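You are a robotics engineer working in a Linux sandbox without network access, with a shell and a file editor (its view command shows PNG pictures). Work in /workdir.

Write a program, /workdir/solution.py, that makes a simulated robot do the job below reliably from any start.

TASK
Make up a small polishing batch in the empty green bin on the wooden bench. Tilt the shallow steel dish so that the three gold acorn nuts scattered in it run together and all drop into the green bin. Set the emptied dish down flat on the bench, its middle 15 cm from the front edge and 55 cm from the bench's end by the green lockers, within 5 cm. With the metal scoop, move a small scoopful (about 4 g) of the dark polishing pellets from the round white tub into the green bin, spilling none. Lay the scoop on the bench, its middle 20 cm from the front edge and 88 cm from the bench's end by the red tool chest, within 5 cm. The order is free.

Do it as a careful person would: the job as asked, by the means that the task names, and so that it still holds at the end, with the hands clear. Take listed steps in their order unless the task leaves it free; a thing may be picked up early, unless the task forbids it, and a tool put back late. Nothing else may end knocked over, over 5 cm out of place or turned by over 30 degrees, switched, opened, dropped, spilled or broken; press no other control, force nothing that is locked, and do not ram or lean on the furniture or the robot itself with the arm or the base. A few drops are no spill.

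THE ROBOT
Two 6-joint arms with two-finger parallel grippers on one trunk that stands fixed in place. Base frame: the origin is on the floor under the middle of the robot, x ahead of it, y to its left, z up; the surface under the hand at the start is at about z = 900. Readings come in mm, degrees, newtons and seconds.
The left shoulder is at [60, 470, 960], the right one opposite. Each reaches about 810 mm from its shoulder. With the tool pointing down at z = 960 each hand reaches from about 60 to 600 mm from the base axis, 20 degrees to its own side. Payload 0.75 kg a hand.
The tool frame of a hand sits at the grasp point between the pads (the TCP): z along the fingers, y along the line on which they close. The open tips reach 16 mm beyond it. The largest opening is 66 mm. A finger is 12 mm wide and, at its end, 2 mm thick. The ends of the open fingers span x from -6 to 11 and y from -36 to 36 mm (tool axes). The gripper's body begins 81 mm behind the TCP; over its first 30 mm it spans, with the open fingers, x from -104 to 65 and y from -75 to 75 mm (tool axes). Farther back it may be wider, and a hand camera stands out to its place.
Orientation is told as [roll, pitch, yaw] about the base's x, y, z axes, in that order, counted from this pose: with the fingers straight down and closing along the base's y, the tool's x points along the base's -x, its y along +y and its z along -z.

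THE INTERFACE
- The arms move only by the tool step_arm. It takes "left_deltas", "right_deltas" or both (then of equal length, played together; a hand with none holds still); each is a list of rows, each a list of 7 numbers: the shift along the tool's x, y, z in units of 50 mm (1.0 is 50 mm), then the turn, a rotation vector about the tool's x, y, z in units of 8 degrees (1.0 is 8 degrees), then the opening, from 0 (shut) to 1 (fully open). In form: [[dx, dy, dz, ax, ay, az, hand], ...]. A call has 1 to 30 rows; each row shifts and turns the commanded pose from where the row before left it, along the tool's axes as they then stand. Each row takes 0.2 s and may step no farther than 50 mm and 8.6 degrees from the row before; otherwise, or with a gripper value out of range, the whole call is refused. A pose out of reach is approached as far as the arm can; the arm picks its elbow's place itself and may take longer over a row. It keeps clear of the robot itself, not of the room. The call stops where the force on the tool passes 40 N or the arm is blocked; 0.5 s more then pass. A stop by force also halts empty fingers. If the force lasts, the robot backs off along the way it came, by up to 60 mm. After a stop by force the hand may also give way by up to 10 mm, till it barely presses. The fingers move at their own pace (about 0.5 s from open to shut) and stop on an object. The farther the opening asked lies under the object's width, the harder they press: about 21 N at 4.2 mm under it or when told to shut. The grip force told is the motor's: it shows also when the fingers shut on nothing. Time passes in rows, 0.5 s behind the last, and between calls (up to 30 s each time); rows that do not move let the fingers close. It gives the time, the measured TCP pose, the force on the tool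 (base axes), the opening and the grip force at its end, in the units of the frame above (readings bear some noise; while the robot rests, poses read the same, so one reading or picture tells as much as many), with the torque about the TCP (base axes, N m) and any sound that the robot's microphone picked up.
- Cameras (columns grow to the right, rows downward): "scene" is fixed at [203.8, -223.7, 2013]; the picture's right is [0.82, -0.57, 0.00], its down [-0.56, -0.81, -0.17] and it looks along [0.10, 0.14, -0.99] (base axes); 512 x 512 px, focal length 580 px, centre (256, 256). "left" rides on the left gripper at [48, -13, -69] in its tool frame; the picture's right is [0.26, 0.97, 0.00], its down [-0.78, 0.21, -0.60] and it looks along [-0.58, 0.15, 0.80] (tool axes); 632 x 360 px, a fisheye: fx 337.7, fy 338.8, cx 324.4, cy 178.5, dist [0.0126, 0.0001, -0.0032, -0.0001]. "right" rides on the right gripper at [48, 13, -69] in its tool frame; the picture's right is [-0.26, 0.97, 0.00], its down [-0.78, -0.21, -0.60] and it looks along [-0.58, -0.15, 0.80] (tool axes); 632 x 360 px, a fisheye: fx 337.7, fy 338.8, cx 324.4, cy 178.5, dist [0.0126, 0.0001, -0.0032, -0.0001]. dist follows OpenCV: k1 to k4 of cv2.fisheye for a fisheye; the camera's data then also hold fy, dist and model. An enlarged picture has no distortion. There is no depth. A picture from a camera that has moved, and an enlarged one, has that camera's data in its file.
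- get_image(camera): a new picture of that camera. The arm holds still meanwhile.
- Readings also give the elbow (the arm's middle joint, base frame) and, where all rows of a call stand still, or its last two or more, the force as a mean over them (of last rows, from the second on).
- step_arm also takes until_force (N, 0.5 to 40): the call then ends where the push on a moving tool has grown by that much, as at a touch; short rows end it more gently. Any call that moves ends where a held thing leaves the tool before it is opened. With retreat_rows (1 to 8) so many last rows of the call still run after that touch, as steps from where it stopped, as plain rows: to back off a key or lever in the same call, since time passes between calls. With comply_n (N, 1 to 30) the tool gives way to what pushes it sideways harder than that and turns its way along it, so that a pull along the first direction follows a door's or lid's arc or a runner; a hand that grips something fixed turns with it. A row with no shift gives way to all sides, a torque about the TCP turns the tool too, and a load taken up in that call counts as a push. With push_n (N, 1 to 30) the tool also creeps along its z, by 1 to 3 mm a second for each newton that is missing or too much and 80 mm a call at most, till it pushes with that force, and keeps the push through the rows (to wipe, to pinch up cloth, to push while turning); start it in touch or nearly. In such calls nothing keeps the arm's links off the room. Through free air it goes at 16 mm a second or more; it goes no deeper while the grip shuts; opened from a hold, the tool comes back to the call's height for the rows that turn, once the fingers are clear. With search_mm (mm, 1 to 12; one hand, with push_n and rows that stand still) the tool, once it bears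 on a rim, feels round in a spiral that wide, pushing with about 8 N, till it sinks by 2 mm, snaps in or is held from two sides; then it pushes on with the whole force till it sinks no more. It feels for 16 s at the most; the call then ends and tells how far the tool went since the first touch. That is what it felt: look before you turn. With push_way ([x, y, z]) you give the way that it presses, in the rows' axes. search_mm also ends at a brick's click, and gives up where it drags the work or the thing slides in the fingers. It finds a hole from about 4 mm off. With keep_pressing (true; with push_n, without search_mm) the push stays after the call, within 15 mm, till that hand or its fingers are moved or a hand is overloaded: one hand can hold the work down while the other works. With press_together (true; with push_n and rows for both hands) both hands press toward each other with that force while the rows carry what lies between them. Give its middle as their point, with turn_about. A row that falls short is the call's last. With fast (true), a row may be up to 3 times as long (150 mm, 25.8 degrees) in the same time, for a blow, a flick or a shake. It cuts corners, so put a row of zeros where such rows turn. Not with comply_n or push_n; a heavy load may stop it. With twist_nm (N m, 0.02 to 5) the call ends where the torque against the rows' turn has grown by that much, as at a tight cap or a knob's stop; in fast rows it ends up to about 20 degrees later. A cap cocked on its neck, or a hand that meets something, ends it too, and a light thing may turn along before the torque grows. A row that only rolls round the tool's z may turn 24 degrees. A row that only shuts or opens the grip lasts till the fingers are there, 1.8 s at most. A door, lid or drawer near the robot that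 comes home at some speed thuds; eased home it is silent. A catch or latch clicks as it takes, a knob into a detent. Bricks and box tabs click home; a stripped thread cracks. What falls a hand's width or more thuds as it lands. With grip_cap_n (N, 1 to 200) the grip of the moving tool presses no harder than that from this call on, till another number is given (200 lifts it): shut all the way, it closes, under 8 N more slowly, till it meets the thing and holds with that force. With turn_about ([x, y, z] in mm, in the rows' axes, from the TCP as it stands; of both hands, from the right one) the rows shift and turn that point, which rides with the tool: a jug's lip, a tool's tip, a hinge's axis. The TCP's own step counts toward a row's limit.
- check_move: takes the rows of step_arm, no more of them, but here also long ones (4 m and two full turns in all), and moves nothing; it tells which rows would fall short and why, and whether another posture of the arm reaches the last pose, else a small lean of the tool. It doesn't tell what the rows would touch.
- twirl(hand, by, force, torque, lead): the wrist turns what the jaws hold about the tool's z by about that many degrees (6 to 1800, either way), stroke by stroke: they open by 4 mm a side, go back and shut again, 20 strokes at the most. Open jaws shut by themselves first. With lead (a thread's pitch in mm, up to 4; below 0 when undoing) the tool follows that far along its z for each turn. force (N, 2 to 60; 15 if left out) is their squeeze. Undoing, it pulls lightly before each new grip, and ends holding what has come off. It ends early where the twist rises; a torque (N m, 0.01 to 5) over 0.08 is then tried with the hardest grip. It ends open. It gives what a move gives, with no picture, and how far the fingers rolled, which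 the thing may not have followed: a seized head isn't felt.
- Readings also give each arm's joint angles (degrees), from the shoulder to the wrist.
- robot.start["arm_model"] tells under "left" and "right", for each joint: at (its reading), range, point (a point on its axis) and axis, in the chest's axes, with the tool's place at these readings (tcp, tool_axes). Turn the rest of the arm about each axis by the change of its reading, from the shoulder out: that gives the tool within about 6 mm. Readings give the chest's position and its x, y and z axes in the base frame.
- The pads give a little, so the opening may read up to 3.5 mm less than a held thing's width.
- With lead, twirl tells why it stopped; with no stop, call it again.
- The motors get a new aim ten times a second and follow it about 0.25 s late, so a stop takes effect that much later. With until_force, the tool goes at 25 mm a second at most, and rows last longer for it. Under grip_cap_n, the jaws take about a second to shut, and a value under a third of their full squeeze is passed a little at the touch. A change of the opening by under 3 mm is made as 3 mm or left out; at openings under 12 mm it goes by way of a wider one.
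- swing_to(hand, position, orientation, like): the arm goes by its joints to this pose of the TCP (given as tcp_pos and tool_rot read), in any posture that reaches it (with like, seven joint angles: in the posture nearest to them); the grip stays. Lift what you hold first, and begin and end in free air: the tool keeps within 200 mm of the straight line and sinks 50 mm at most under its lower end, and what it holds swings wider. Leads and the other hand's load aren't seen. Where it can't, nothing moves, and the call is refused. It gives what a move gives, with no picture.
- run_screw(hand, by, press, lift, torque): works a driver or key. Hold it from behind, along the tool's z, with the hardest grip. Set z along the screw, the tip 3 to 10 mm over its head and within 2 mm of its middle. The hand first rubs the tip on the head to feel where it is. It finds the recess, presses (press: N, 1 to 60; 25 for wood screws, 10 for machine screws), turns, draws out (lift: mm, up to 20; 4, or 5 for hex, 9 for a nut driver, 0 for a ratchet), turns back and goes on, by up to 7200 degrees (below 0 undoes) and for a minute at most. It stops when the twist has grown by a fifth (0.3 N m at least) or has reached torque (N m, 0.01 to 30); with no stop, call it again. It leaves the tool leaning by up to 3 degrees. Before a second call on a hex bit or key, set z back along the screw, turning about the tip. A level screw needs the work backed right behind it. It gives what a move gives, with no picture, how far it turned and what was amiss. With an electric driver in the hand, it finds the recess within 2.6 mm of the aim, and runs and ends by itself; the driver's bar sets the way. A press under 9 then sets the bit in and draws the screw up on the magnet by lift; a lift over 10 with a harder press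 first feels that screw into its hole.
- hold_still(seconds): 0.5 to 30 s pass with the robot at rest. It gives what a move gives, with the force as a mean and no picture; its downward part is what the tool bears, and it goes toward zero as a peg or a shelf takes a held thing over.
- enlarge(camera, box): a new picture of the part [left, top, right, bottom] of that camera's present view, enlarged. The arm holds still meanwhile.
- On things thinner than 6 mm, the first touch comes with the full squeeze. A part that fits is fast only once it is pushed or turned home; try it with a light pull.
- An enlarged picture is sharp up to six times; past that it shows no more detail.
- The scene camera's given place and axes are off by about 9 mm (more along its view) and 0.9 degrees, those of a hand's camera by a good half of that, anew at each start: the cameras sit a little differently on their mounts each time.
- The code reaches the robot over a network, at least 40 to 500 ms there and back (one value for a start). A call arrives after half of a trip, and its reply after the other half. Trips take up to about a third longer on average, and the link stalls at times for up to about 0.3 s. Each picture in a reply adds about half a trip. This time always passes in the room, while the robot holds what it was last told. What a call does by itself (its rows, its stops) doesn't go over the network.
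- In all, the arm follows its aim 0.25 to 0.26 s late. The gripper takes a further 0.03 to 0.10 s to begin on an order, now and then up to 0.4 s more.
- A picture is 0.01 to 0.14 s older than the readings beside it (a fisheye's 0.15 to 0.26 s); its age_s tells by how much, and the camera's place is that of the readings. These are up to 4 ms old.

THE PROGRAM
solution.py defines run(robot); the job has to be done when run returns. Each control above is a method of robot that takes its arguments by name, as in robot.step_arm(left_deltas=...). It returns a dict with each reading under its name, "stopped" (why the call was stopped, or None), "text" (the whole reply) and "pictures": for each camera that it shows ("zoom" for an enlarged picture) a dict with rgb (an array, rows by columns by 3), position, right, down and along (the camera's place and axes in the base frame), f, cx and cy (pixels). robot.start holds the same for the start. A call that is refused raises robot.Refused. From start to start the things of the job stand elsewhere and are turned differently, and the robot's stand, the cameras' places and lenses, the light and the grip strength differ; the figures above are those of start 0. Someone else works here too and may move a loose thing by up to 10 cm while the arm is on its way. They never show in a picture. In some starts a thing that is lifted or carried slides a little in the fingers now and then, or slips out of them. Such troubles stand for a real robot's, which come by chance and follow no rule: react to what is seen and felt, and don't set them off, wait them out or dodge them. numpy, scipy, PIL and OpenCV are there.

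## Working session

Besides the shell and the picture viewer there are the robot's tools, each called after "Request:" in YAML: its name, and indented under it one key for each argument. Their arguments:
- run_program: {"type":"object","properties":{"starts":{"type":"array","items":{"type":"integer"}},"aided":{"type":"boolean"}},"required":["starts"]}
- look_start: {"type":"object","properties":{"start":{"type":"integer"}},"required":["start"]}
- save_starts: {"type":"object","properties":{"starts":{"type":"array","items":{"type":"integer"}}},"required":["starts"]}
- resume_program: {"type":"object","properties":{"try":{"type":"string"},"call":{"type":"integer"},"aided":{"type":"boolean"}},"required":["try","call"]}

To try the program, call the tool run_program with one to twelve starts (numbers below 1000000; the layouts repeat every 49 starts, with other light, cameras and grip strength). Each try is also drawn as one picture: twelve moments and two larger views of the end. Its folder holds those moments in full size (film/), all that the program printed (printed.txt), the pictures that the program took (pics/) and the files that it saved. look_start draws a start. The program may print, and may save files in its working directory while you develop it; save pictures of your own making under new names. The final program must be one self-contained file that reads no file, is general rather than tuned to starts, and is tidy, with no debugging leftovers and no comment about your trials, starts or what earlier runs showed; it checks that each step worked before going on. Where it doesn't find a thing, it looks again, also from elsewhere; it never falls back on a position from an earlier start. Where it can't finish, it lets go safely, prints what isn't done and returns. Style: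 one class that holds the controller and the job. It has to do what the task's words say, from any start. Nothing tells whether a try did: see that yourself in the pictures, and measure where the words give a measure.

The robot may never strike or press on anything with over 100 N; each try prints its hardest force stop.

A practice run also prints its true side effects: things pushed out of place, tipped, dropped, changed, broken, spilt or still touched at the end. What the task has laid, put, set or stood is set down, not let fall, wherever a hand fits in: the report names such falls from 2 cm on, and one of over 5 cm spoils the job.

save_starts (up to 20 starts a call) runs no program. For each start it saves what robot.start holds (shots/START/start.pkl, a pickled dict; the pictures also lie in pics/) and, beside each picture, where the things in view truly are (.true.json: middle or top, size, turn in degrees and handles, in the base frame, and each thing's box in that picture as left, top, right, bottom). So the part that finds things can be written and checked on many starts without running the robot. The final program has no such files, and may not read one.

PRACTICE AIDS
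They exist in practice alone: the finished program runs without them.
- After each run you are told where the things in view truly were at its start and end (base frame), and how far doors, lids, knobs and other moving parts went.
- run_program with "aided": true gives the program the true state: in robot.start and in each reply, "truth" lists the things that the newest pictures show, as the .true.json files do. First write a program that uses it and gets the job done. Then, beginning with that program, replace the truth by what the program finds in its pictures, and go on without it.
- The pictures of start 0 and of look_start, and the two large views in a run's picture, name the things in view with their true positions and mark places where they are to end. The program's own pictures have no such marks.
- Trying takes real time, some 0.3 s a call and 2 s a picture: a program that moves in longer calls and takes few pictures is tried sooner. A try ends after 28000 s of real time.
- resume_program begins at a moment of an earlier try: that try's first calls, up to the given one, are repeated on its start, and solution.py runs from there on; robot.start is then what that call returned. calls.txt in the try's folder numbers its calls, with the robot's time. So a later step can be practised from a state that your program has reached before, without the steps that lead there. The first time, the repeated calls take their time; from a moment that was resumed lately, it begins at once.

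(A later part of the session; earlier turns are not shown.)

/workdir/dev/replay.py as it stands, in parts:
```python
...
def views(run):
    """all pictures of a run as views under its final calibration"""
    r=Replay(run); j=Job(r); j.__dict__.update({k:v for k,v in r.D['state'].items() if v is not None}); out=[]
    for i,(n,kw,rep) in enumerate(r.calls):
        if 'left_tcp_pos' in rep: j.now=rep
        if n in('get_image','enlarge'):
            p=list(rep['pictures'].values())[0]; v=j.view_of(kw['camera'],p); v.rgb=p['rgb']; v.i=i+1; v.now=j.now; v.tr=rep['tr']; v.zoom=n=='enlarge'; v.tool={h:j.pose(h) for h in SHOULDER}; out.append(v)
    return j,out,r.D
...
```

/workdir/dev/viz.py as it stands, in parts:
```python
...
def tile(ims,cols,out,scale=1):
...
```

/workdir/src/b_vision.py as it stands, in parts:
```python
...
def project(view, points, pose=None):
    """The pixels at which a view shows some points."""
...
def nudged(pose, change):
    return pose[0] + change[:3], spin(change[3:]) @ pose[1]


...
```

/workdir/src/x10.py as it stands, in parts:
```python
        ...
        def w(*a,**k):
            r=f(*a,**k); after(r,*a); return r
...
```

```bash
cd /workdir/src; cat c_core.py
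```

```text
class Job:
    """The controller of both arms and the job that they do."""

    def __init__(self, robot):
        self.robot = robot
        self.now = robot.start
        self.jaws = {hand: 1.0 for hand in SHOULDER}
        self.lead = {hand: np.zeros(6) for hand in SHOULDER}
        self.zero = {hand: np.zeros(6) for hand in SHOULDER}
        self.mount = {camera: np.zeros(6) for camera in ("scene", *SHOULDER)}
        self.wood, self.wide, self.things, self.held = {}, {}, {}, {}
        self.matches, self.watched, self.pattern, self.clutter = [], [], None, None
        self.front, self.ends = -np.inf, {}

    # ---- moving

    def read_pose(self, hand):
        roll, pitch, yaw = self.now[hand + "_tool_rot"]
        return np.array(self.now[hand + "_tcp_pos"], float), rz(yaw) @ ry(pitch) @ rx(roll) @ DOWN

    def read_joints(self, hand):
        return joints_for(hand, self.read_pose(hand))

    def joints(self, hand):
        return self.read_joints(hand) + self.zero[hand]

    def pose(self, hand):
        return tool_pose(hand, self.joints(hand))

    def rows(self, hand, path):
        """Rows that ease the joints through a path, each joint aimed ahead by what its friction holds back."""
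        q = self.joints(hand)
        aims = [tool_pose(hand, q - self.zero[hand] + self.lead[hand])]
        before_last = [q, *path][-2]
        for goal in [*path[:-1], *(before_last + share * (path[-1] - before_last) for share in (0.55, 0.85, 1))]:
            self.lead[hand] = np.clip(self.lead[hand] + 4 * (goal - q), FRICTION_LOW, FRICTION_HIGH)
            aims.append(tool_pose(hand, goal - self.zero[hand] + self.lead[hand]))
            q = goal
        aims = aims[:1] + between(aims, 48, 8.4)
        steps = [chain(inverse(a), b) for a, b in zip(aims, aims[1:])]
        return [[*(shift / 50).tolist(), *(spin_of(turn) / 8).tolist(), self.jaws[hand]] for shift, turn in steps]

    def play(self, paths, **options):
        """Follow a joint path with each hand named; tells whether they were followed to the end."""
        rows = {hand: self.rows(hand, path) for hand, path in paths.items()}
        count = max(map(len, rows.values()))
        for hand in rows:
            rows[hand] += [[0.0] * 6 + [self.jaws[hand]]] * (count - len(rows[hand]))
        for first in range(0, count, 30):
            self.now = self.robot.step_arm(**{hand + "_deltas": rows[hand][first:first + 30] for hand in rows},
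                                           **options)
            if self.now["stopped"]:
                self.lead.update({hand: np.zeros(6) for hand in rows})
                return False
        return True

    def move(self, hand, *poses, step=30.0, swing=6.0, **options):
        """Take the tool along straight lines through the poses."""
        path = between([self.pose(hand), *poses], step, swing)
        return self.play({hand: [joints_for(hand, pose) for pose in path]}, **options)

    def swing(self, goals):
        """Take each hand named straight to a set of joint values."""
        return self.play({hand: sweep(self.joints(hand), goal) for hand, goal in goals.items()})

    def overhead(self, hand, pose):
        """The pose raised over the clutter, as far as the arm reaches."""
        raised = [shifted(pose, max(height - pose[0][2], 0) * UP) for height in (1110, 1070, 1030)]
        return next((high for high in raised if ease(hand, [pose, high]) > 3), pose)

    def travel(self, hand, pose):
        """Take the empty hand up, across and down to a pose."""
        if not (self.move(hand, self.overhead(hand, self.pose(hand)))
                and self.swing({hand: joints_for(hand, self.overhead(hand, pose))}) and self.move(hand, pose)):
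            raise RuntimeError(f"the {hand} arm was stopped on its way")

    def park(self):
        """Take both hands out of the scene camera's view of the bench."""
        for _ in range(3):
            away = [hand for hand in SHOULDER if np.abs(self.joints(hand) - PARKED * MIRROR[hand]).max() > 10]
            for hand in away:
                if self.pose(hand)[0][2] < 1090:
                    self.move(hand, self.overhead(hand, self.pose(hand)))
            if not away or self.swing({hand: PARKED * MIRROR[hand] for hand in away}):
                return

    def grip(self, hand, opening):
        """Set the jaws and give the width that they come to."""
        self.jaws[hand] = opening
        self.now = self.robot.step_arm(**{hand + "_deltas": [[0.0] * 6 + [opening]] * 2})
        return self.now[hand + "_width"]

    # ---- seeing

    def camera_pose(self, view, zero, mount):
        if view.camera == "scene":
            return nudged(view.given, mount)
        return chain(tool_pose(view.camera, view.joints + zero), nudged(view.given, mount))

    def correct(self, view):
        view.pose = self.camera_pose(view, self.zero.get(view.camera), self.mount[view.camera])
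        return view

    def view_of(self, camera, picture):
        """A picture with its camera's data and its tones, counted from those of the wood."""
        axes = np.transpose([picture["right"], picture["down"], picture["along"]])
        view = SimpleNamespace(camera=camera, rgb=picture["rgb"], tone=tones(picture["rgb"]),
                               given=(np.array(picture["position"], float), Rotation.from_matrix(axes).as_matrix()),
                               focal=np.array([picture["f"], picture.get("fy", picture["f"])]),
                               centre=np.array([picture["cx"], picture["cy"]]),
                               dist=picture["dist"] if picture.get("model") == "fisheye" else None)
        if camera != "scene":
            view.joints = self.read_joints(camera)
            view.given = chain(inverse(self.read_pose(camera)), view.given)
        if camera not in self.wood:
            self.wood[camera] = wood_tone(view.tone)
        view.tone = view.tone - self.wood[camera]
        return self.correct(view)

    def look(self, camera):
        self.wide[camera] = self.view_of(camera, self.robot.get_image(camera=camera)["pictures"][camera])
        return self.wide[camera]

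    def look_at(self, camera, point, radius):
        """An enlarged picture of what lies within a radius of a point."""
        wide = self.wide[camera]
        if camera != "scene":
            wide.joints = self.read_joints(camera)
        self.correct(wide)
        size = np.array(wide.tone.shape[1::-1])
        half = np.minimum(size / size.min() * radius * wide.focal[0] / np.linalg.norm(point - wide.pose[0]), size / 2)
        middle = np.clip(project(wide, point), half, size - half)
        reply = self.robot.enlarge(camera=camera, box=[int(v) for v in (*(middle - half), *(middle + half))])
        return self.view_of(camera, reply["pictures"]["zoom"])

    def map_grain(self):
        """Map the wood's grain as the scene camera sees it."""
        self.look("scene")
        tiles = [self.look_at("scene", np.array([480, y, BENCH]), 250) for y in (-480, -160, 160, 480)]
        patterns, seen = np.sum([grain(tile, tile.pose) for tile in tiles], 0)
        self.pattern = (patterns / np.maximum(seen, 1), np.minimum(seen, 1)), tiles[0].pose, self.wide["scene"]

    def add_matches(self, view):
        """Note where a hand camera's view shows the mapped grain."""
        reference, mapped_from, _ = self.pattern
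        directions, points = register(view, reference)
        if len(points):
            self.matches.append((view, directions, (points - mapped_from[0]) @ mapped_from[1], mapped_from))

    def calibrate(self):
        """Find the joints' zero errors and the cameras' true places that make all matches of grain agree."""
        def misses(x):
            zero, mount = dict(left=x[:6], right=x[6:12]), dict(left=x[12:18], right=x[18:24])
            scene = nudged(self.wide["scene"].given, x[24:])
            gaps = [(landing(self.camera_pose(view, zero[view.camera], mount[view.camera]), directions)
                     - landing(scene, from_above))[:, :2] for view, directions, from_above, _ in self.matches]
            return np.append(np.concatenate(gaps) / 3, x / leeway)

        for hand in SHOULDER:
            if sum(view.camera == hand for view, *_ in self.matches) < 4:
                return False
        leeway = np.array([1.5, 1, 1, 3, 2.5, 2.5] * 2 + [5, 5, 7, 0.6, 0.6, 0.6] * 2 + [8, 8, 14, 0.8, 0.8, 0.8])
        fit = least_squares(misses, np.zeros(30), x_scale=leeway, loss="soft_l1", ftol=1e-4)
        self.zero = dict(left=fit.x[:6], right=fit.x[6:12])
        self.mount = dict(left=fit.x[12:18], right=fit.x[18:24], scene=fit.x[24:])
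        return 3 * np.median(np.abs(fit.fun[:-30])) < 2.5

    def measure_front(self):
        """Where the wood begins, by the vote of many views, as some show the shelf under the bench too."""
        views = [self.look("scene"), *(self.correct(view) for view, *_ in self.matches)]
        edges = [edge_along(sample(view, is_wood(view), MAP[:150]),
                            sample(view, np.ones(view.tone.shape[:2]), MAP[:150]), MAP[:, 0, 0], 10) for view in views]
        edges = [edge for edge in edges if edge is not None]
        if not edges:
            raise RuntimeError("the bench's front edge was not found")
        self.front = np.median(edges)

    def measure_end(self, hand):
        """Where the wood ends on a hand's side, if its camera shows that."""
        view, y = self.look(hand), np.sign(SHOULDER[hand][1]) * np.arange(1600, 500, -CELL)
        ground = ground_at(self.front + np.arange(15, 120, CELL), y).transpose(1, 0, 2)
        lit, warm = sample(view, view.tone[..., 2] > -0.9, ground) > 0.99, sample(view, view.tone[..., 0], ground)
        wood = lit & (np.abs(warm) < 0.2)
        return edge_along(np.abs(warm - np.median(warm[wood])) < 0.14, lit, y, 20) if wood.sum() > 500 else None

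    def survey(self):
        """Calibrate, and measure where the bench begins and ends."""
        self.park()
        self.map_grain()
        for shift in ([0, 0, 0, 0, 0, 0], [12, 4, -4, 0, 0, 25], [-12, 8, -8, 0, 0, -25]):
            for posture in CALIBRATION_POSTURES:
                self.swing({hand: (posture + shift) * MIRROR[hand] for hand in SHOULDER})
                for hand in SHOULDER:
                    self.add_matches(self.look(hand))
            if self.calibrate():
                break
        else:
            raise RuntimeError("the cameras could not be calibrated")
        self.park()
        self.measure_front()
        for shift in ([0, 0, 0, 0, 0, 0], [0, 0, 0, 0, -8, 30], [-10, 0, 0, 0, -8, -30]):
            missing = [hand for hand in SHOULDER if self.ends.get(hand) is None]
            if missing:
                self.swing({hand: (END_POSTURE[hand] + shift) * MIRROR[hand] for hand in missing})
                self.ends.update({hand: self.measure_end(hand) for hand in missing})
        self.park()
        if None in self.ends.values():
            raise RuntimeError("the bench's ends were not found")

    def evidence(self, view, name):
        """For each pixel +1 where it looks like the thing, -1 where it is bare bench, and else 0."""
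        warm, green, light = view.tone.transpose(2, 0, 1)
        off_bench = ground_seen(view)[..., 0] < self.front + 2
        other = np.clip((-warm - 0.24) / 0.12, -1, 1)
        if name == "bin":
            image = np.where((green > 0.15) | (other < 0), np.clip((green - 0.25) / 0.15, -1, 1), 0)
            off_bench &= image < 0
        else:
            image = np.where((green > 0.3) | (light < -0.95), 0, other)
            image[(warm > 0.15) & (green > 0.08)] = name == "dish"
        if name == "tub":
            image[(blur(green, 2) > 0.03) & (green < 0.3) & (other > 0) & (light < -0.3)] = 3
        image[off_bench | (light < -0.95) & (image < 0)] = 0
        for thing in set(self.things) - {name, "bin"} if name in HAND_FOR else ():
            image[(silhouette(view, thing, self.things[thing]) > 0) & (image > 0)] = 0
        for thing in set(self.held) - {name}:
            hidden = silhouette(view, thing, chain(self.pose(HAND_FOR[thing]), self.held[thing]))
            image[cv2.dilate(hidden, disc(8)) > 0] = 0
        return image.astype(np.float32)

    def fit_on_bench(self, name, sights, guess, close=False):
        """Fit a thing's place and heading, the scoop's roll on its round bottom and, from close by, its height."""
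        def pose_of(x):
            dx, dy, turn, roll, dz = np.pad(x, (0, 5 - len(x)))
            rotation = rz(bearing(guess[1][:, 0]) + turn) @ rx(roll)
            return np.append(guess[0][:2] + [dx, dy], BENCH + dz) + SCOOP_AXIS - rotation @ SCOOP_AXIS, rotation

        sights = [(view, np.minimum(image, 1)) for view, image in sights]
        count = {"tub": 2, "scoop": 4 + close}.get(name, 3)
        return fit_outline(name, sights, pose_of, [6, 6, 5, 15, 4][:count], np.array([200, 200, 200, 20, 5])[:count])

    def find(self, name, *hands):
        """Look for a thing with the scene camera and the hands' cameras: where it was, then all over the bench."""
        def guesses():
            if name in self.things:
                yield self.things[name]
            view = self.look("scene")
            sights = [(view, self.evidence(view, name))] + from_hands
            fits = [self.fit_on_bench(name, sights, guess) for guess in candidates(name, sights)]
            for pose, *_ in sorted(fits, key=lambda fit: 3 * fit[2] - fit[1])[:2]:
                if self.clutter is None or self.clearance(pose[0][None], *SHAPES) > 10:
                    yield pose

        from_hands = [(view, self.evidence(view, name)) for view in map(self.look, hands)]
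        for guess in guesses():
            view = self.look_at("scene", guess[0], 160)
            pose, confirmed, denied = self.fit_on_bench(name, [(view, self.evidence(view, name))] + from_hands, guess)
            if confirmed > 0.58 and denied < 0.3 * confirmed:
                self.things[name] = pose
                return True
        return False

    def search(self, name):
        """Find a thing with the hands out of the way, if need be with a hand's camera from several places."""
        self.park()
        if not self.find(name):
            hand = "left" if name in ("dish", "bin") else "right"
            found = any(self.swing({hand: posture * MIRROR[hand]}) and self.find(name, hand)
                        for posture in CALIBRATION_POSTURES)
            self.park()
            if not found:
                raise RuntimeError(f"the {name} was not found")
        return self.things[name]

    def map_clutter(self):
        """Note how far each pixel of the scene camera lies from anything on the bench that is not of the job."""
        view = self.look("scene")
        taken = ~is_wood(view) & (ground_seen(view)[..., 0] > self.front + 8)
        ours = np.max([silhouette(view, name, pose) for name, pose in self.things.items()], 0)
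        taken = cv2.morphologyEx(np.uint8(taken & (cv2.dilate(ours, disc(3)) == 0)), cv2.MORPH_OPEN, np.ones((4, 4)))
        count, patches = cv2.connectedComponents(taken)
        beyond_shadows = np.bincount(patches[cv2.dilate(ours, disc(20)) == 0], minlength=count)
        taken &= beyond_shadows[patches] > 80
        mm_per_pixel = (view.pose[0][2] - BENCH) / view.focal[0]
        self.clutter = view, cv2.distanceTransform(1 - taken, cv2.DIST_L2, 3) * mm_per_pixel

    def clearance(self, points, *ignored):
        """How far some points stay from the clutter and from the things of the job."""
        view, room = self.clutter
        pixels = np.clip(project(view, points), 0, len(room) - 1).astype(int)
        gaps = [np.maximum(room[pixels[:, 1], pixels[:, 0]], points[:, 2] - CLUTTER_TOP)]
        for name in set(self.things) - set(ignored):
            x, y, z = np.abs(place(inverse(self.things[name]), points)).T
            length, width, height = SHAPES[name][0].max(0)
            across = np.hypot(x, y) - length if name == "tub" else np.maximum(x - length, y - width)
            gaps.append(np.maximum(across, z - height))
        return np.min(gaps)
```

```bash
cd /workdir/src; cat c_pick.py c_work.py; cat harness.py x10.py z_run.txt
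```

```text
    def peer(self, hand, name, offsets, sight, rolls):
        """Bring a hand's camera to the first offset from a thing that it reaches, with the thing on a line of sight."""
        middle, turn = self.things[name]
        across, poses = turn[:, 1 if name == "dish" else 0], []
        for offset, roll in product(np.array(offsets), rolls):
            aimed = Rotation.align_vectors([-offset, rz(roll) @ across], [sight, [1, 0, 0]], [np.inf, 1])[0]
            poses.append(chain((middle + offset, aimed.as_matrix()), inverse(self.wide[hand].given)))
        self.jaws[hand] = 1.0
        self.swing({hand: joints_for(hand, max(poses, key=lambda pose: min(ease(hand, [pose]), 8)))})

    def inspect(self, name):
        """A close picture from above of the bin or the dish, and its pose in that picture."""
        for offset in ([-15, 20, 320], [-40, 0, 340], [0, 45, 300]):
            self.search(name)
            nearer = [offset + k * np.array([-22, 26, -13]) for k in range(4)]
            self.peer("left", name, nearer, BEYOND_FINGERS, (0, 180))
            view = self.look_at("left", self.things[name][0], 85)
            pose, confirmed, denied = self.fit_on_bench(name, [(view, self.evidence(view, name))], self.things[name])
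            self.park()
            if confirmed > 0.35 and denied < 0.2 and np.linalg.norm(pose[0] - self.things[name][0]) < 25:
                return view, pose
        raise RuntimeError(f"the {name} was not seen from above")

    def watch(self, hand):
        """Turn the idle hand's camera on the work, and keep its picture and the scene camera's for comparing."""
        self.peer(hand, *WATCH_POSTS[hand], BETWEEN_FINGERS, (0, 180, 30, 210, -30, 150))
        self.watched = [self.look("scene"), self.look(hand)]

    def stands(self, name):
        """Whether a thing still stands in its place; if it has been moved, bare bench shows where it was."""
        for before in self.watched:
            body = (silhouette(before, name, self.things[name]) > 0) & (self.evidence(before, name) > 0.5)
            after = self.look(before.camera)
            bare = sample(after, self.evidence(after, name), ground_seen(before)) < -0.5
            if np.sum(body & bare) > 0.1 * body.sum() + 30:
                self.find(name, self.watched[1].camera)
                return False
        return True

    def check_stands(self, name):
        if not self.stands(name):
            raise RuntimeError(f"the {name} has been moved")

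    # ---- taking up and setting down

    def holds(self, hand):
        return self.now[hand + "_width"] > 1.0 and self.now[hand + "_grip_force"] > 5

    def merit(self, name, grasp, way, *ignored):
        """The smallest margin of the joints, the gripper and the held thing along the thing's way."""
        tool = [chain(pose, grasp) for pose in way]
        margin = ease(HAND_FOR[name], tool)
        if margin < 0:
            return margin - 100
        gaps = [self.clearance(np.vstack([place(pose, GRIPPER) for pose in tool]), name) - 8,
                self.clearance(np.vstack([place(pose, np.vstack(SHAPES[name])[::3]) for pose in way]), name, *ignored)]
        return min(margin, 2 * min(gaps))

    def merit_at(self, name, grasp, pose):
        return self.merit(name, grasp, [shifted(pose, 60 * UP), pose])

    def grasp(self, name):
        return inverse(self.held[name])

    def check_hold(self, name, arrived):
        if not self.holds(HAND_FOR[name]):
            raise RuntimeError(f"the {name} is not in the hand")
        if not arrived:
            raise RuntimeError(f"the {name} was stopped on its way")

    def carry(self, name, *poses, step=25.0, swing=6.0):
        """Take the held thing through poses."""
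        hand = HAND_FOR[name]
        way = between([chain(self.pose(hand), self.held[name]), *poses], step, swing)
        self.check_hold(name, self.play({hand: [joints_for(hand, chain(pose, self.grasp(name))) for pose in way]}))

    def bring(self, name, pose):
        """Take the held thing by the joints to a pose, in an arc that clears what stands between."""
        def score(rise):
            points = np.vstack([place(tool_pose(hand, q), body) for q in straight + rise * arc])
            return min(self.clearance(points, name), points[:, 2].min() - BENCH - 40, 30) - 0.1 * rise

        hand = HAND_FOR[name]
        straight = sweep(self.joints(hand), joints_for(hand, chain(pose, self.grasp(name))))
        arc = np.sin(np.linspace(0, np.pi, len(straight) + 1))[1:, None] * [0, -1, 0, 0, 0, 0]
        body = np.vstack([place(self.held[name], np.vstack(SHAPES[name])), GRIPPER])
        self.check_hold(name, self.play({hand: straight + max(range(0, 25, 4), key=score) * arc}))

    def sight_scoop(self, grasp):
        """The scoop's pose as the camera of the hand that is to take it sees it from close by."""
        seen = self.things["scoop"]
        lookouts = [chain(seen, ([-15, 0, 33] - distance * grasp[1][:, 2], grasp[1])) for distance in (85, 70, 55)]
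        self.travel("right", max(lookouts, key=lambda pose: min(ease("right", [pose]), 3)))
        view = self.look("right")
        pose, confirmed, denied = self.fit_on_bench("scoop", [(view, self.evidence(view, "scoop"))], seen, close=True)
        if confirmed < 0.35 or denied > 0.12 or np.linalg.norm(pose[0] - seen[0]) > 30:
            raise RuntimeError("the scoop has been moved")
        return pose

    def refit_scoop(self):
        """Measure how the scoop sits between the fingers, in whose plane it may slide and turn, if it shows there."""
        def pose_of(x):
            return chain(tool, chain((np.array([x[0], 0, x[1]]), ry(x[2])), self.held["scoop"]))

        view, tool = self.look("right"), self.pose("right")
        pose, confirmed, denied = fit_outline("scoop", [(view, self.evidence(view, "scoop"))], pose_of, [3, 5, 8],
                                              np.array([8, 12, 20]))
        if confirmed < 0.15 or denied > 0.15:
            return False
        self.held["scoop"] = chain(inverse(tool), pose)
        return True

    def check_seat(self):
        """See that the lifted scoop has not slid toward the fingers' tips."""
        gripped = self.held["scoop"]
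        self.refit_scoop()
        if place(self.grasp("scoop"), FINGER_TIP)[2] > place(inverse(gripped), FINGER_TIP)[2] + 10:
            raise RuntimeError("the scoop has slid in the fingers")
        self.held["scoop"] = gripped

    def take(self, name, grasp):
        """Grip and lift a thing; the grasp is the tool's pose in the thing's frame."""
        hand = HAND_FOR[name]
        self.jaws[hand] = OPENING[name]
        if name == "scoop":
            pose = self.sight_scoop(grasp)
        else:
            pose = self.things[name]
            self.travel(hand, chain(pose, shifted(grasp, 60 * UP)))
        for height in (40, 24, 10, 0):
            if not self.move(hand, chain(pose, shifted(grasp, height * UP)), step=15):
                raise RuntimeError(f"the fingers met something at the {name}")
            if height == 40:
                self.check_stands(name)
        self.grip(hand, 0.0)
        self.held[name] = inverse(grasp)
        if not (self.holds(hand) and (self.refit_scoop() if name == "scoop" else self.stands(name))):
            del self.held[name]
            raise RuntimeError(f"the {name} was not gripped as planned")
        self.carry(name, shifted(pose, 15 * UP), step=8)
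        self.carry(name, shifted(pose, 100 * UP))

    def goal(self, name):
        if name == "dish":
            return np.array([self.front + 150, self.ends["left"] - 550, BENCH])
        return np.array([self.front + 200, self.ends["right"] + 880, BENCH])

    def resting_places(self, name):
        """Poses near the goal from which the held thing can be taken again: the best, then the best of the unlike."""
        def score(pose):
            penalty = 0.3 * np.linalg.norm(pose[0] - self.goal(name)) + (name == "dish") * abs(bearing(pose[1][:, 0]))
            return min(*(self.merit_at(name, grasp, pose) for grasp in grasps), 20) - penalty

        grasps = [self.grasp(name)] + DIGGING_GRASPS[:1] * (name == "scoop")
        headings = range(0, 360, 15) if name == "scoop" else (0, -10, 10, -20, 20)
        poses = sorted(((self.goal(name) + [dx, dy, 0], rz(heading))
                        for dx, dy, heading in product((0, -20, 20), (0, -20, 20), headings)), key=score, reverse=True)
        for _ in range(3):
            yield poses[0]
            poses = [pose for pose in poses if np.linalg.norm(place(pose, NOSE) - place(poses[0], NOSE)) > 25]

    def put_down(self, name, pose):
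        """Lower the held thing to a pose on the bench, till it touches."""
        hand = HAND_FOR[name]
        self.bring(name, chain(self.overhead(hand, chain(pose, self.grasp(name))), self.held[name]))
        self.carry(name, shifted(pose, 45 * UP))
        if name == "scoop":
            self.refit_scoop()
        self.carry(name, shifted(pose, 12 * UP), step=12)
        self.move(hand, chain(shifted(pose, -1 * UP), self.grasp(name)), step=5, until_force=10)
        self.things[name] = pose

    def get_rid_of(self, name):
        """Set the held thing down at its goal; if it gets to no place there, let it down where it is."""
        hand = HAND_FOR[name]
        for pose in self.resting_places(name):
            if not self.holds(hand) or self.attempt(self.put_down, name, pose):
                return
            self.move(hand, self.overhead(hand, self.pose(hand)), step=15)
        lowest = place(chain(self.pose(hand), self.held[name]), np.vstack(SHAPES[name]))[:, 2].min()
        self.move(hand, shifted(self.pose(hand), (BENCH - lowest) * UP), step=5, until_force=15)

    def release(self, name):
        """Open the fingers and take the hand away."""
        hand = HAND_FOR[name]
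        self.grip(hand, OPENING[name])
        self.held.pop(name, None)
        pose = self.pose(hand)
        self.move(hand, shifted(pose, -6 * pose[1][:, 2]), shifted(pose, 60 * UP - 10 * pose[1][:, 2]), step=15)
        self.park()

    def attempt(self, step, *arguments):
        """Run a step and tell whether it came to its end."""
        try:
            step(*arguments)
        except (RuntimeError, self.robot.Refused) as trouble:
            print(f"Interrupted: {trouble}")
            return False
        return True

    def handle(self, name, grasp, *work):
        """Take a thing, work with it, set it down at its goal and clear the hand; tells whether the work was done."""
        self.watch(OTHER[HAND_FOR[name]])
        done = self.attempt(self.take, name, grasp) and (not work or self.attempt(*work))
        if name in self.held:
            self.get_rid_of(name)
        self.release(name)
        return done

    # ---- the job

    def plan_dig(self, grasp, push):
        """The best way to plunge the scoop's nose to the tub's floor, push it ahead and lift out what it has taken."""
        stations = [(0, 115, 55), (-10, 62, 78), (-10, 45, 78), (-10, 6, 78), (0.6 * push - 10, 6, 78),
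                    (0.9 * push - 10, 9, 60), (push - 10, 18, 45), (5, 60, 45), (0, 62, 78), (5, 62, 45), (0, 115, 55)]
        ways = [scoop_way(self.things["tub"][0], heading, stations) for heading in range(120, 270, 10)]
        return max(ways, key=lambda way: self.merit("scoop", grasp, way, "tub"))

    def plan_tipping(self, grasp, vessel):
        """The best way to tip the scoop out over a vessel, carried there as level as the arm allows."""
        def way(heading, pitch):
            stations = [(-27, rim + 30, pitch), (-37, rim + 12, 82), (-39, rim + 12, 114)]
            return scoop_way(self.things[vessel][0], heading, stations)

        rim = SHAPES[vessel][0][:, 2].max()
        return way(*max(product(range(170, 260, 10), range(45, 80, 5)),
                        key=lambda plan: min(self.merit("scoop", grasp, way(*plan), vessel), 8) - 0.3 * plan[1]))

    def tip_scoop(self, vessel):
        """Empty the scoop into a vessel, unless that has been moved."""
        way = self.plan_tipping(self.grasp("scoop"), vessel)
        self.carry("scoop", way[0], step=12, swing=2)
        if not self.stands(vessel):
            return False
        self.carry("scoop", *way[1:], step=10, swing=2.5)
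        self.robot.hold_still(seconds=1.5)
        self.carry("scoop", way[1], shifted(way[0], 20 * UP))
        return True

    def dig(self, push):
        """Dip the scoop into the tub, push it ahead by some mm and lift it out."""
        way = self.plan_dig(self.grasp("scoop"), push)
        self.carry("scoop", way[0])
        self.check_stands("tub")
        self.carry("scoop", way[1])
        self.carry("scoop", way[2])
        self.attempt(lambda: self.carry("scoop", *way[3:7], step=6.4, swing=3))
        self.carry("scoop", *way[7:], swing=5)

    def ladle(self, least, most):
        """Dig till the scoop holds the number of pellets asked for, and tip them into the bin.

        Digging works the scoop loose in the fingers, so one grip serves for a few digs only.
        """
        self.check_seat()
        shown, = scoop_way(self.things["tub"][0], 185, [(5, 128, 55)])
        self.bring("scoop", shown)
        load, extra = 0, 0
        for digs_left in range(4, -1, -1):
            self.dig(min(2 * (least - load) + extra, 20))
            self.carry("scoop", shown, step=15, swing=4)
            pose = chain(self.pose("right"), self.held["scoop"])
            before, load = load, load_area(self.look_at("left", place(pose, NOSE), 55), pose) / PELLET_AREA
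            extra = extra + 3 if load < before + 1 else 0
            if least <= load <= most:
                break
            if load > most or load < 0.5 and digs_left:
                self.tip_scoop("tub")
                load = 0
                if not digs_left:
                    return
        if not self.tip_scoop("bin"):
            self.carry("scoop", shown, step=12, swing=2)
            self.tip_scoop("tub")
            raise RuntimeError("the bin has been moved")

    def add_pellets(self):
        """Move pellets till the bin holds a small scoopful."""
        count = len(pellets_in(*self.inspect("bin")))
        for _ in range(10):
            if count >= ENOUGH_PELLETS:
                return
            self.search("tub")
            scoop = self.search("scoop")
            grasp = max(DIGGING_GRASPS, key=lambda grasp: min(self.merit_at("scoop", grasp, scoop), 12))
            if self.merit_at("scoop", grasp, scoop) < -50:
                self.handle("scoop", max(SHIFTING_GRASPS, key=lambda grasp: self.merit_at("scoop", grasp, scoop)))
                continue
            self.handle("scoop", grasp, self.ladle, ENOUGH_PELLETS - count, MOST_PELLETS - count)
            count = len(pellets_in(*self.inspect("bin")))
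        if count < ENOUGH_PELLETS:
            raise RuntimeError(f"the bin holds only {count} pellets")

    def plan_pour(self, grasp):
        """The best way to tilt the dish over one corner, in which the nuts gather, across the bin; and its merit."""
        middle, turn = self.things["bin"]
        plans = []
        for heading in range(-90, -185, -10):
            way = dish_way(middle, heading, [(120, 0), (85, 60), (67, 90), (65, 120)])
            askew = abs((heading - bearing(turn[:, 0])) % 180 - 90)
            plans.append((min(self.merit("dish", grasp, way, "bin"), 8) - 0.1 * askew, way))
        return max(plans, key=lambda plan: plan[0])

    def pour(self):
        """Tilt the dish over the bin, slowly where the nuts leave it, and level it again."""
        _, way = self.plan_pour(self.grasp("dish"))
        self.carry("dish", way[0], step=20, swing=4)
        self.check_stands("bin")
        self.carry("dish", *way[1:3], swing=4)
        self.carry("dish", way[3], swing=1.5)
        self.carry("dish", *way[2::-1], swing=8)

    def restore_bin(self, home):
        """If the falling nuts have pushed the bin far, hook the fingers behind its wall and draw it back."""
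        middle, turn = self.search("bin")
        distance = np.linalg.norm(home - middle)
        if distance > 35:
            way = (home - middle) / distance
            to_wall = 1 / np.max(np.abs(way @ turn) / SHAPES["bin"][0].max(0))
            hook = middle + (to_wall - 28) * way + 59 * UP, ry(-35) @ DOWN
            self.jaws["left"] = 0.0
            self.travel("left", shifted(hook, 40 * UP))
            self.move("left", hook, shifted(hook, (distance + 15) * way), step=8)
            self.move("left", shifted(self.pose("left"), 50 * UP - 8 * way), step=15)
            self.park()

    def add_nuts(self):
        """Pour from the dish till it is empty."""
        def score(grasp):
            room = np.linalg.norm((nuts - grasp[0] - [5, -12, 0])[:, :2], axis=1).min() - 24
            return min(self.merit_at("dish", grasp, dish), self.plan_pour(grasp)[0], room) - 0.05 * abs(grasp[0][0])

        for _ in range(6):
            view, dish = self.inspect("dish")
            nuts = nuts_in(view, "dish", dish)
            if not len(nuts):
                break
            self.things["dish"] = dish
            home, _ = self.search("bin")
            if self.handle("dish", max(DISH_GRASPS, key=score), self.pour):
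                self.restore_bin(home)
        view, pose = self.inspect("bin")
        if len(nuts_in(view, "bin", pose)) < 3:
            raise RuntimeError("not all three nuts are seen in the bin")

    def tidy(self, name):
        """See that a thing lies at its goal, and else take it there."""
        for _ in range(4):
            pose = self.search(name)
            if np.linalg.norm((pose[0] - self.goal(name))[:2]) < 36:
                return
            grasps = DISH_GRASPS if name == "dish" else DIGGING_GRASPS + SHIFTING_GRASPS
            self.handle(name, max(grasps, key=lambda grasp: self.merit_at(name, grasp, pose)))
        raise RuntimeError(f"the {name} is not at its goal")

    def prepare(self):
        """Calibrate, and find the bench, the things of the job and what stands around them."""
        self.survey()
        for name in SHAPES:
            self.search(name)
        self.map_clutter()

    def do(self):
        """Do the job and print what is left undone."""
        if not self.attempt(self.prepare):
            print("Not done: the whole job")
            return
        steps = {"moving the pellets": [self.add_pellets], "pouring the nuts": [self.add_nuts],
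                 "laying the scoop in its place": [self.tidy, "scoop"],
                 "setting the dish in its place": [self.tidy, "dish"]}
        for title, step in steps.items():
            if not self.attempt(*step):
                print(f"Not done: {title}")
import pickle, time, traceback
np.set_printoptions(precision=1, suppress=True, linewidth=220)
NAMES={'tub':'tub of tumbling media','bin':'finished bin','dish':'parts dish','scoop':'flour scoop'}
class Tap:
    def __init__(s,r): s.r=r; s.start=r.start; s.Refused=r.Refused; s.calls=[]; s.tr={}; s.note(r.start)
    def note(s,rep):
        t=rep.get('truth') or []
        if isinstance(t,dict): t=t['things']
        d={}
        for x in t: d.setdefault(x['name'],[]).append(x)
        s.tr.update(d); return {k:v for k,v in d.items() if k in NAMES.values() or 'nut' in k}
    def __getattr__(s,n):
        def f(**kw):
            rep=getattr(s.r,n)(**kw); t=s.note(rep)
            s.calls.append((n,kw if n!='step_arm' else {},{**{k:v for k,v in rep.items() if k not in('truth','text')},'tr':t}))
            if rep.get('stopped') and 'as much as was asked' not in rep['stopped']: print('STOP',len(s.calls),rep['stopped'][11:70])
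            return rep
        return f
def T(j,name): return j.robot.tr[NAMES[name]][0]
def run(robot):
    j=Job(Tap(robot)); j.marks=[]
    try: experiment(j)
    except Exception: traceback.print_exc(limit=-3,file=__import__('sys').stdout)
    pickle.dump(dict(start={k:v for k,v in robot.start.items()},calls=j.robot.calls,marks=j.marks,state={k:getattr(j,k,None) for k in('zero','mount','wood','things','held','front','ends')}),open('log.pkl','wb'))
def spy(j,extra=False):
    g=globals()
    def wrap(o,n,after):
        f=o[n] if isinstance(o,dict) else getattr(o,n)
        def w(*a,**k):
            r=f(*a,**k); after(r,*a); return r
        o.__setitem__(n,w) if isinstance(o,dict) else setattr(o,n,w)
    def mark(t,*x): j.marks.append((t,len(j.robot.calls)-1,*x)); print(t,end='; ')
    wrap(g,'pellets_in',lambda r,*a:mark('pel %d'%len(r)))
    wrap(g,'load_area',lambda r,v,p:mark('a%d'%r,v.pose,p))
    wrap(g,'nuts_in',lambda r,v,n,p:mark('%s nuts %d'%(n,len(r))))
    wrap(j,'release',lambda r,n:print('#%d'%len(j.robot.calls),end=' '))
    f=j.dig
    def dig(p): print('p%.0f'%p,end=' '); f(p)
    j.dig=dig
    f2=j.tip_scoop; f3=j.carry
    def tip(v):
        print('tip',v,end='; ')
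        def carry(*a,**k):
            f3(*a,**k); j.look_at('left',place(chain(j.pose('right'),j.held['scoop']),NOSE)-20*UP,90); j.marks.append(('t',len(j.robot.calls)-1))
        if extra and v=='bin': j.carry=carry
        try: return f2(v)
        finally: j.carry=f3
    j.tip_scoop=tip
def experiment(j):
    spy(j); j.do(); print()


def run(robot):
    Job(robot).do()
```

```bash
cd /workdir/dev; cat u11.py; echo ------; cat u12.py; echo ------; cat u13.py; echo -----; cat r22.py; echo ----; cat rp.py; cat ev.py; ls /workdir; ls /workdir/runs 2>/dev/null | tail -14; df -h /workdir | tail -1
```

```text
# replay up to the clutter map and draw it
from replay import *
import sys,os
ims=[]
for run in sys.argv[1:]:
    r=Replay(run); j=Job(r); j.prepare(); v,room=j.clutter
    im=v.rgb.copy(); im[room==0]=im[room==0]//2+np.uint8([127,0,0])
    u=project(v,j.goal('scoop')).astype(int); cv2.circle(im,tuple(u),2,(0,255,255),-1)
    _,vs,D=views(run); last=[w for w in vs if w.camera=='scene' and w.zoom and np.linalg.norm(project(w,j.goal('scoop'))-256)<80][-1]
    x,y=np.clip(u-128,0,256); ims+=[cv2.resize(im[y:y+256,x:x+256],None,fx=2,fy=2),last.rgb]
    print(run,v.pose[0],j.goal('scoop'))
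if os.path.exists('m.png'): os.remove('m.png')
tile(ims,2,'m.png',0.85)
------
from replay import *
import sys,glob,os
out=[]
for run in sorted(os.path.basename(p) for p in glob.glob('/workdir/runs/03[3-9]*')):
    if not os.path.exists('/workdir/runs/%s/log.pkl'%run): continue
    D=Replay(run).D; C=D['calls']; z=D['state']['zero']
    for i,(n,kw,rep) in enumerate(C):
        if n!='step_arm': continue
        for h in SHOULDER:
            F=np.linalg.norm(rep[h+'_contact_force']); r,p,y=rep[h+'_tool_rot']; R=rz(y)@ry(p)@rx(r)@DOWN
            slack=605.9-np.linalg.norm(np.array(rep[h+'_tcp_pos'])-200*R[:,2]-SHOULDER[h])
            kind='after' if C[i-1][0]=='hold_still' else 'arrive' if i+4<len(C) and C[i+4][0]=='hold_still' else 'other'
            if F>27: out.append((kind,round(F),round(slack),run[1:],i+1,h[0],round(rep[h+'_width'])))
for k in('after','arrive','other'):
    o=sorted(set(x for x in out if x[0]==k),key=lambda x:-x[1]); print(k,len(o),[x[1:] for x in o[:10]])
------
from replay import *
import sys,os
ims=[]
for run in sys.argv[1:]:
    j,vs,D=views(run); by={v.i:v for v in vs}; j.held={}
    for m in [m for m in D['marks'] if m[0].startswith('pel')][:2]:
        v=[w for w in vs if w.i<=m[1]+1 and w.camera=='left' and w.zoom][-1]; t=v.tr['finished bin'][0]
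        pose,c,d=j.fit_on_bench('bin',[(v,j.evidence(v,'bin'))],(np.array([*t['centre'][:2],900.]),rz(t['yaw'])))
        P=pellets_in(v,pose); im=drawn(v,[('bin',pose)]); print(run,m[0],len(P),P[:,:2].round().tolist(),c,d)
        for p in P: cv2.circle(im,tuple(project(v,place(pose,p)).astype(int)),14,(255,255,0),1)
        ims.append(im[80:560,60:570])
if os.path.exists('m.png'): os.remove('m.png')
tile(ims,4,'m.png',0.9)
-----
from replay import *
import sys
run,a,b=sys.argv[1],int(sys.argv[2]),int(sys.argv[3]); name=sys.argv[4] if len(sys.argv)>4 else 'flour scoop'; h='right' if 'scoop' in name else 'left'
D=Replay(run).D
for i,(n,kw,rep) in enumerate(D['calls']):
    if a<=i+1<=b:
        t=rep['tr'].get(name,[{}])[0]
        print(i+1,n[:6],rep.get('clock'),*([rep[h+'_tcp_pos'],rep[h+'_width'],rep[h+'_grip_force'],rep[h+'_contact_force']] if h+'_width' in rep else []),t.get('centre'),t.get('yaw'),t.get('tilt'),rep.get('sound',''),(rep.get('stopped') or '')[:70])
----
# replay a run with the run's own solution.py and trace finds: rp.py run from to
import sys,types,pickle,numpy as np,cv2
from replay import Replay,tile,drawn
run,a,b=sys.argv[1],int(sys.argv[2]),int(sys.argv[3]); show=[int(x) for x in sys.argv[4:]]
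M=types.ModuleType('m'); exec(open(f'/workdir/runs/{run}/solution.py').read(),M.__dict__)
r=Replay(run); j=M.Job(M.Tap(r)); j.marks=[]; ims=[]; M.print=lambda *x,**k:(print(r.i,*x) if a<=r.i<=b else None)
def truth(name):
    for c in r.calls[:r.i][::-1]:
        if M.NAMES[name] in c[2]['tr']: return c[2]['tr'][M.NAMES[name]][0]
f=j.fit_on_bench
def fit(name,sights,guess,**k):
    p,c,d=f(name,sights,guess,**k)
    if a<=r.i<=b:
        t=truth(name); print(r.i,name,[v.camera for v,_ in sights],p[0][:2].round(),round(M.bearing(p[1][:,0])),'true',t['centre'][:2],t['yaw'],round(c,2),round(d,2))
        if r.i in show:
            for v,e in sights: ims.extend([drawn(v,[(name,p)]),np.uint8(127+127*np.clip(e,-1,1))])
    return p,c,d
j.fit_on_bench=fit
g=M.agreement
class Done(BaseException): pass
old=r.__class__.__getattr__
def ga(s,n):
    if s.i>b: raise Done
    return old(s,n)
r.__class__.__getattr__=ga
try: M.experiment(j)
except Done: pass
if ims: tile(ims,min(len(ims),6),'m.png',.5)
from replay import *
import sys,glob,os
ims=[]
for run in sorted(os.path.basename(p) for p in glob.glob('/workdir/runs/'+sys.argv[1])):
    D=Replay(run).D; tr={}
    for c in D['calls']: tr.update(c[2]['tr'])
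    t0=D['start']['truth']; t0=t0['things'] if isinstance(t0,dict) else t0
    d0=[t for t in t0 if t['name']=='parts dish'][0]['centre']; top=np.array([d0[0]+260,d0[1]-400])
    e=lambda n,g:np.int32(np.array(tr[n][0]['centre'][:2])-g)
    b=tr['finished bin'][0]; inb=[(np.abs((np.array(n['centre'])-b['centre'])@rz(b['yaw']))[:2]<np.array(b['size'][:2])/2).all() for n in tr['tarnished acorn nut']]
    m=[m for m in D['marks'] if m[0].startswith('pel')][-1]
    print(run,'dish',e('parts dish',top+[-250,500]),'scoop',e('flour scoop',top+[-200,-170]),'nuts',sum(inb),m[0])
    k=max(i for i in range(m[1]+1) if D['calls'][i][0]=='enlarge' and D['calls'][i][1]['camera']=='left')
    im=D['calls'][k][2]['pictures']['zoom']['rgb']; im=np.uint8(255*(im/255.)**.7); w=im.shape[1]; im=np.ascontiguousarray(im[:,int(w*.12):int(w*.88)])
    cv2.putText(im,run[9:]+' '+m[0],(5,25),0,.8,(255,255,0),2); ims.append(im)
if os.path.exists('m.png'): os.remove('m.png')
tile(ims,4,'m.png',0.95)
__pycache__
dev
pics
runs
shots
solution.py
src
start0
038_start128
038_start129
039_start130
039_start133
039_start134
039_start135
039_start136
039_start138
039_start139
039_start140
039_start141
039_start142
039_start144
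039_start145
/dev/vda        252G   14G   68G  17% /
```

```bash
cd /workdir/dev; sed -i "s/rz(t\['yaw'\])))/rz(t['yaw']+90)))/" u13.py; python3 u13.py 039_start136 039_start142
```

```text
039_start136 pel 1 1 [[78.0, -50.0]] 0.95661217 0.005555555555555556
039_start136 pel 6 6 [[-41.0, 5.0], [-24.0, -30.0], [-4.0, -6.0], [5.0, -38.0], [10.0, -9.0], [17.0, 2.0]] 0.95765275 0.0
039_start142 pel 1 1 [[-68.0, 50.0]] 0.9190579 0.016666666666666666
039_start142 pel 6 6 [[-42.0, -16.0], [-38.0, 6.0], [-14.0, -19.0], [-4.0, -16.0], [8.0, -2.0], [10.0, -48.0]] 0.93073016 0.0055248618784530384
```

View /workdir/dev/m.png

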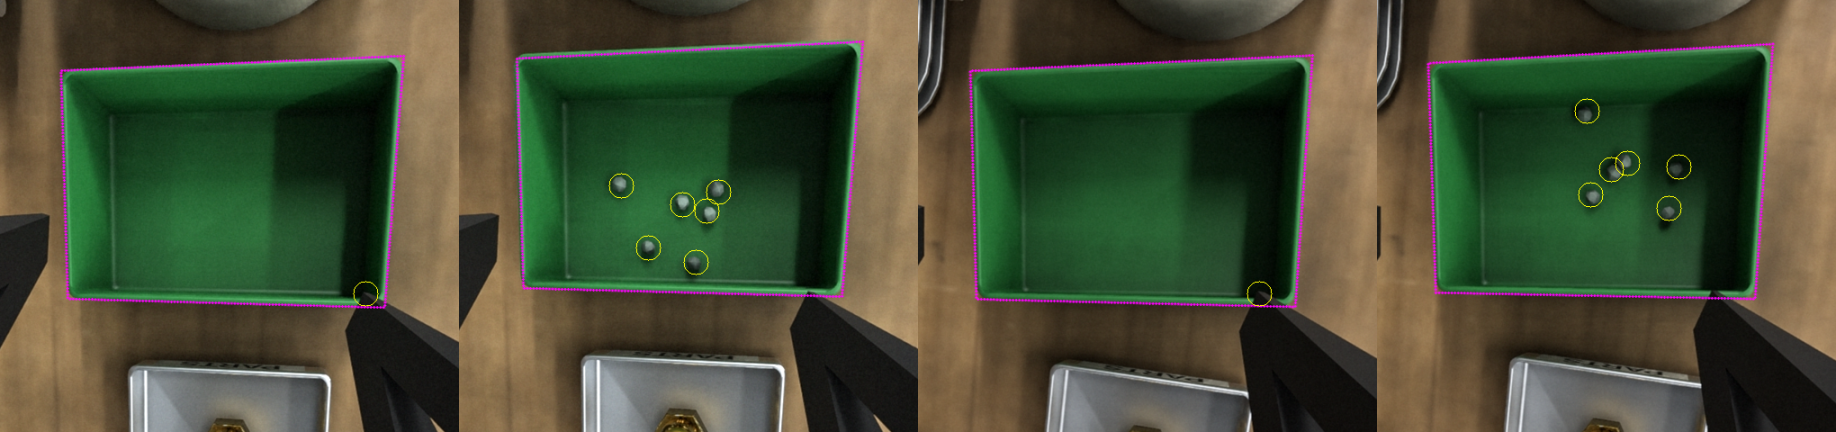

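```bash
cd /workdir/dev; cat replay.py | head -60; cat > u14.py <<'E'
from replay import *
import sys,os
ims=[]
for run in sys.argv[1:]:
    j,vs,D=views(run); j.held={}
    for m in [m for m in D['marks'] if m[0].startswith('pel')][:1]:
        v=[w for w in vs if w.i<=m[1]+1 and w.camera=='left' and w.zoom][-1]
        im=v.rgb.copy()
        for s in (1,-1):
            for p in ([-6,33*s,16],[11,33*s,16],[-6,36*s,16],[11,36*s,16]):
                cv2.circle(im,tuple(project(v,p,v.given).astype(int)),3,(255,255,0),1)
        ims.append(im)
if os.path.exists('m.png'): os.remove('m.png')
tile(ims,4,'m.png',0.7)
E
python3 u14.py 039_start136 039_start142 039_start130 039_start133
```

```text
from lib import *
import pickle
np.set_printoptions(precision=1, suppress=True, linewidth=220)
from viz import tile
class Replay:
    class Refused(Exception): pass
    def __init__(s,run):
        s.D=pickle.load(open(f'/workdir/runs/{run}/log.pkl','rb')); s.start=s.D['start']; s.calls=s.D['calls']; s.i=0
    def __getattr__(s,n):
        def f(**kw):
            c=s.calls[s.i]; s.i+=1; assert c[0]==n,(c[0],n,s.i); return c[2]
        return f
def views(run):
    """all pictures of a run as views under its final calibration"""
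    r=Replay(run); j=Job(r); j.__dict__.update({k:v for k,v in r.D['state'].items() if v is not None}); out=[]
    for i,(n,kw,rep) in enumerate(r.calls):
        if 'left_tcp_pos' in rep: j.now=rep
        if n in('get_image','enlarge'):
            p=list(rep['pictures'].values())[0]; v=j.view_of(kw['camera'],p); v.rgb=p['rgb']; v.i=i+1; v.now=j.now; v.tr=rep['tr']; v.zoom=n=='enlarge'; v.tool={h:j.pose(h) for h in SHOULDER}; out.append(v)
    return j,out,r.D
def drawn(v,items,scale=1,parts=FACES):
    im=cv2.resize(v.rgb,None,fx=scale,fy=scale,interpolation=cv2.INTER_CUBIC)
    for name,pose in items:
        for u in contour(v,parts[name],pose,2.)[0]: cv2.circle(im,tuple(np.round((u+.5)*scale*8-4).astype(int)),7,(255,0,255),-1,cv2.LINE_AA,3)
    return im
```

View /workdir/dev/m.png

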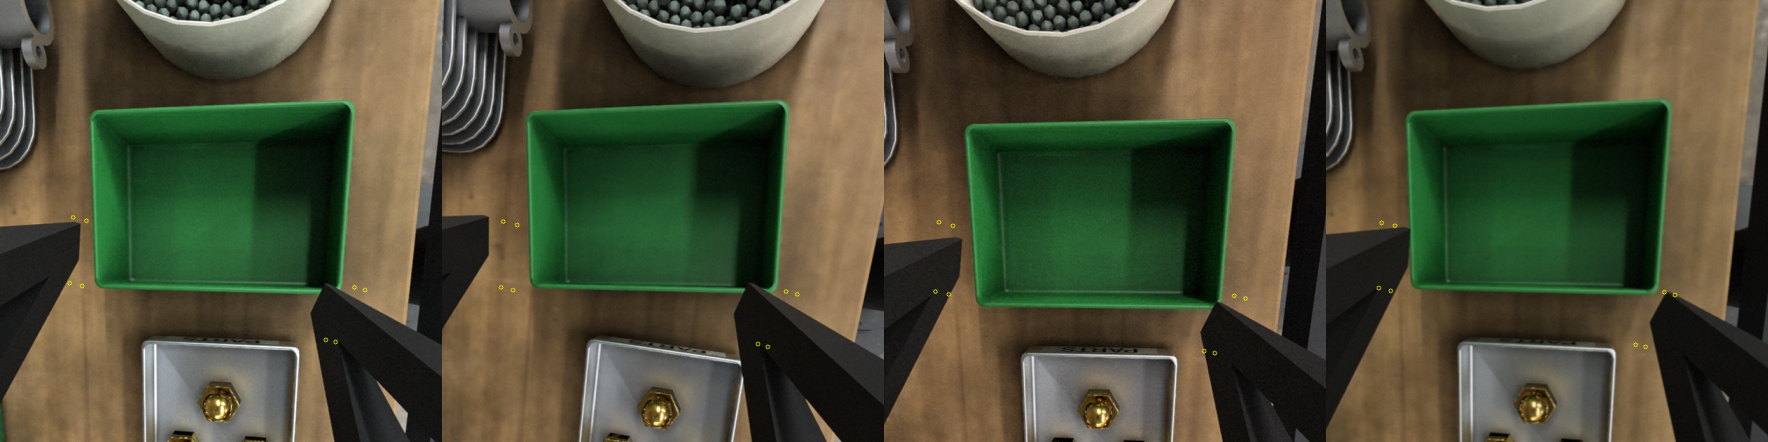

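```bash
cd /workdir/dev; cat > u14.py <<'E'
from replay import *
import sys,os,glob
ims=[]
for run in sorted(os.path.basename(p) for p in glob.glob('/workdir/runs/039*')):
    j,vs,D=views(run); j.held={}
    for m in [m for m in D['marks'] if m[0].startswith('pel')][:1]:
        v=[w for w in vs if w.i<=m[1]+1 and w.camera=='left' and w.zoom][-1]
        im=v.rgb.copy()
        for s in (1,-1):
            for p in ([-6,33*s,16],[6,33*s,16]):
                cv2.circle(im,tuple(project(v,p,v.given).astype(int)),4,(255,255,0),-1)
                cv2.circle(im,tuple(project(v,p,nudged(v.given,j.mount['left'])).astype(int)),4,(255,0,255),-1)
        ims.append(im[250:560])
        print(run,v.focal,v.rgb.shape,j.mount['left'])
if os.path.exists('m.png'): os.remove('m.png')
tile(ims,4,'m.png',0.7)
E
python3 u14.py
```

```text
039_start130 [576.4 576.4] (632, 632, 3) [  2.4  -0.7 -10.1  -0.6   0.3   0. ]
039_start133 [552.8 552.8] (632, 632, 3) [ 0.3 -1.2 -5.8 -0.1 -0.4 -0. ]
039_start134 [552.1 552.1] (632, 632, 3) [ 2.9 -1.4 -7.8  0.3  0.1  0.1]
039_start135 [536. 536.] (632, 632, 3) [-0.9  0.3  0.5  0.3 -0.1 -0.1]
039_start136 [550. 550.] (632, 632, 3) [ 2.7  4.8 -5.3 -0.2 -0.1 -0.1]
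039_start138 [528.6 528.6] (632, 632, 3) [-0.6  1.6  1.   0.2 -0.3 -0. ]
039_start139 [575.7 575.7] (632, 632, 3) [ 3.7 -3.  -5.  -0.3  0.1  0. ]
039_start140 [564.7 564.7] (632, 632, 3) [ 0.8 -0.6 -3.9  0.1 -0.3 -0. ]
039_start141 [554.5 554.5] (632, 632, 3) [-1.5 -1.4 -0.3 -0.2 -0.1  0. ]
039_start142 [551.7 551.7] (632, 632, 3) [ 1.2 10.1 -5.5  0.3 -0.2  0.1]
039_start144 [555.6 555.6] (632, 632, 3) [ 0.6 -3.6 -0.1  0.2 -0.  -0.1]
039_start145 [537.9 537.9] (632, 632, 3) [ 1.1 -4.9 -0.2 -0.5 -0.3 -0.1]
```

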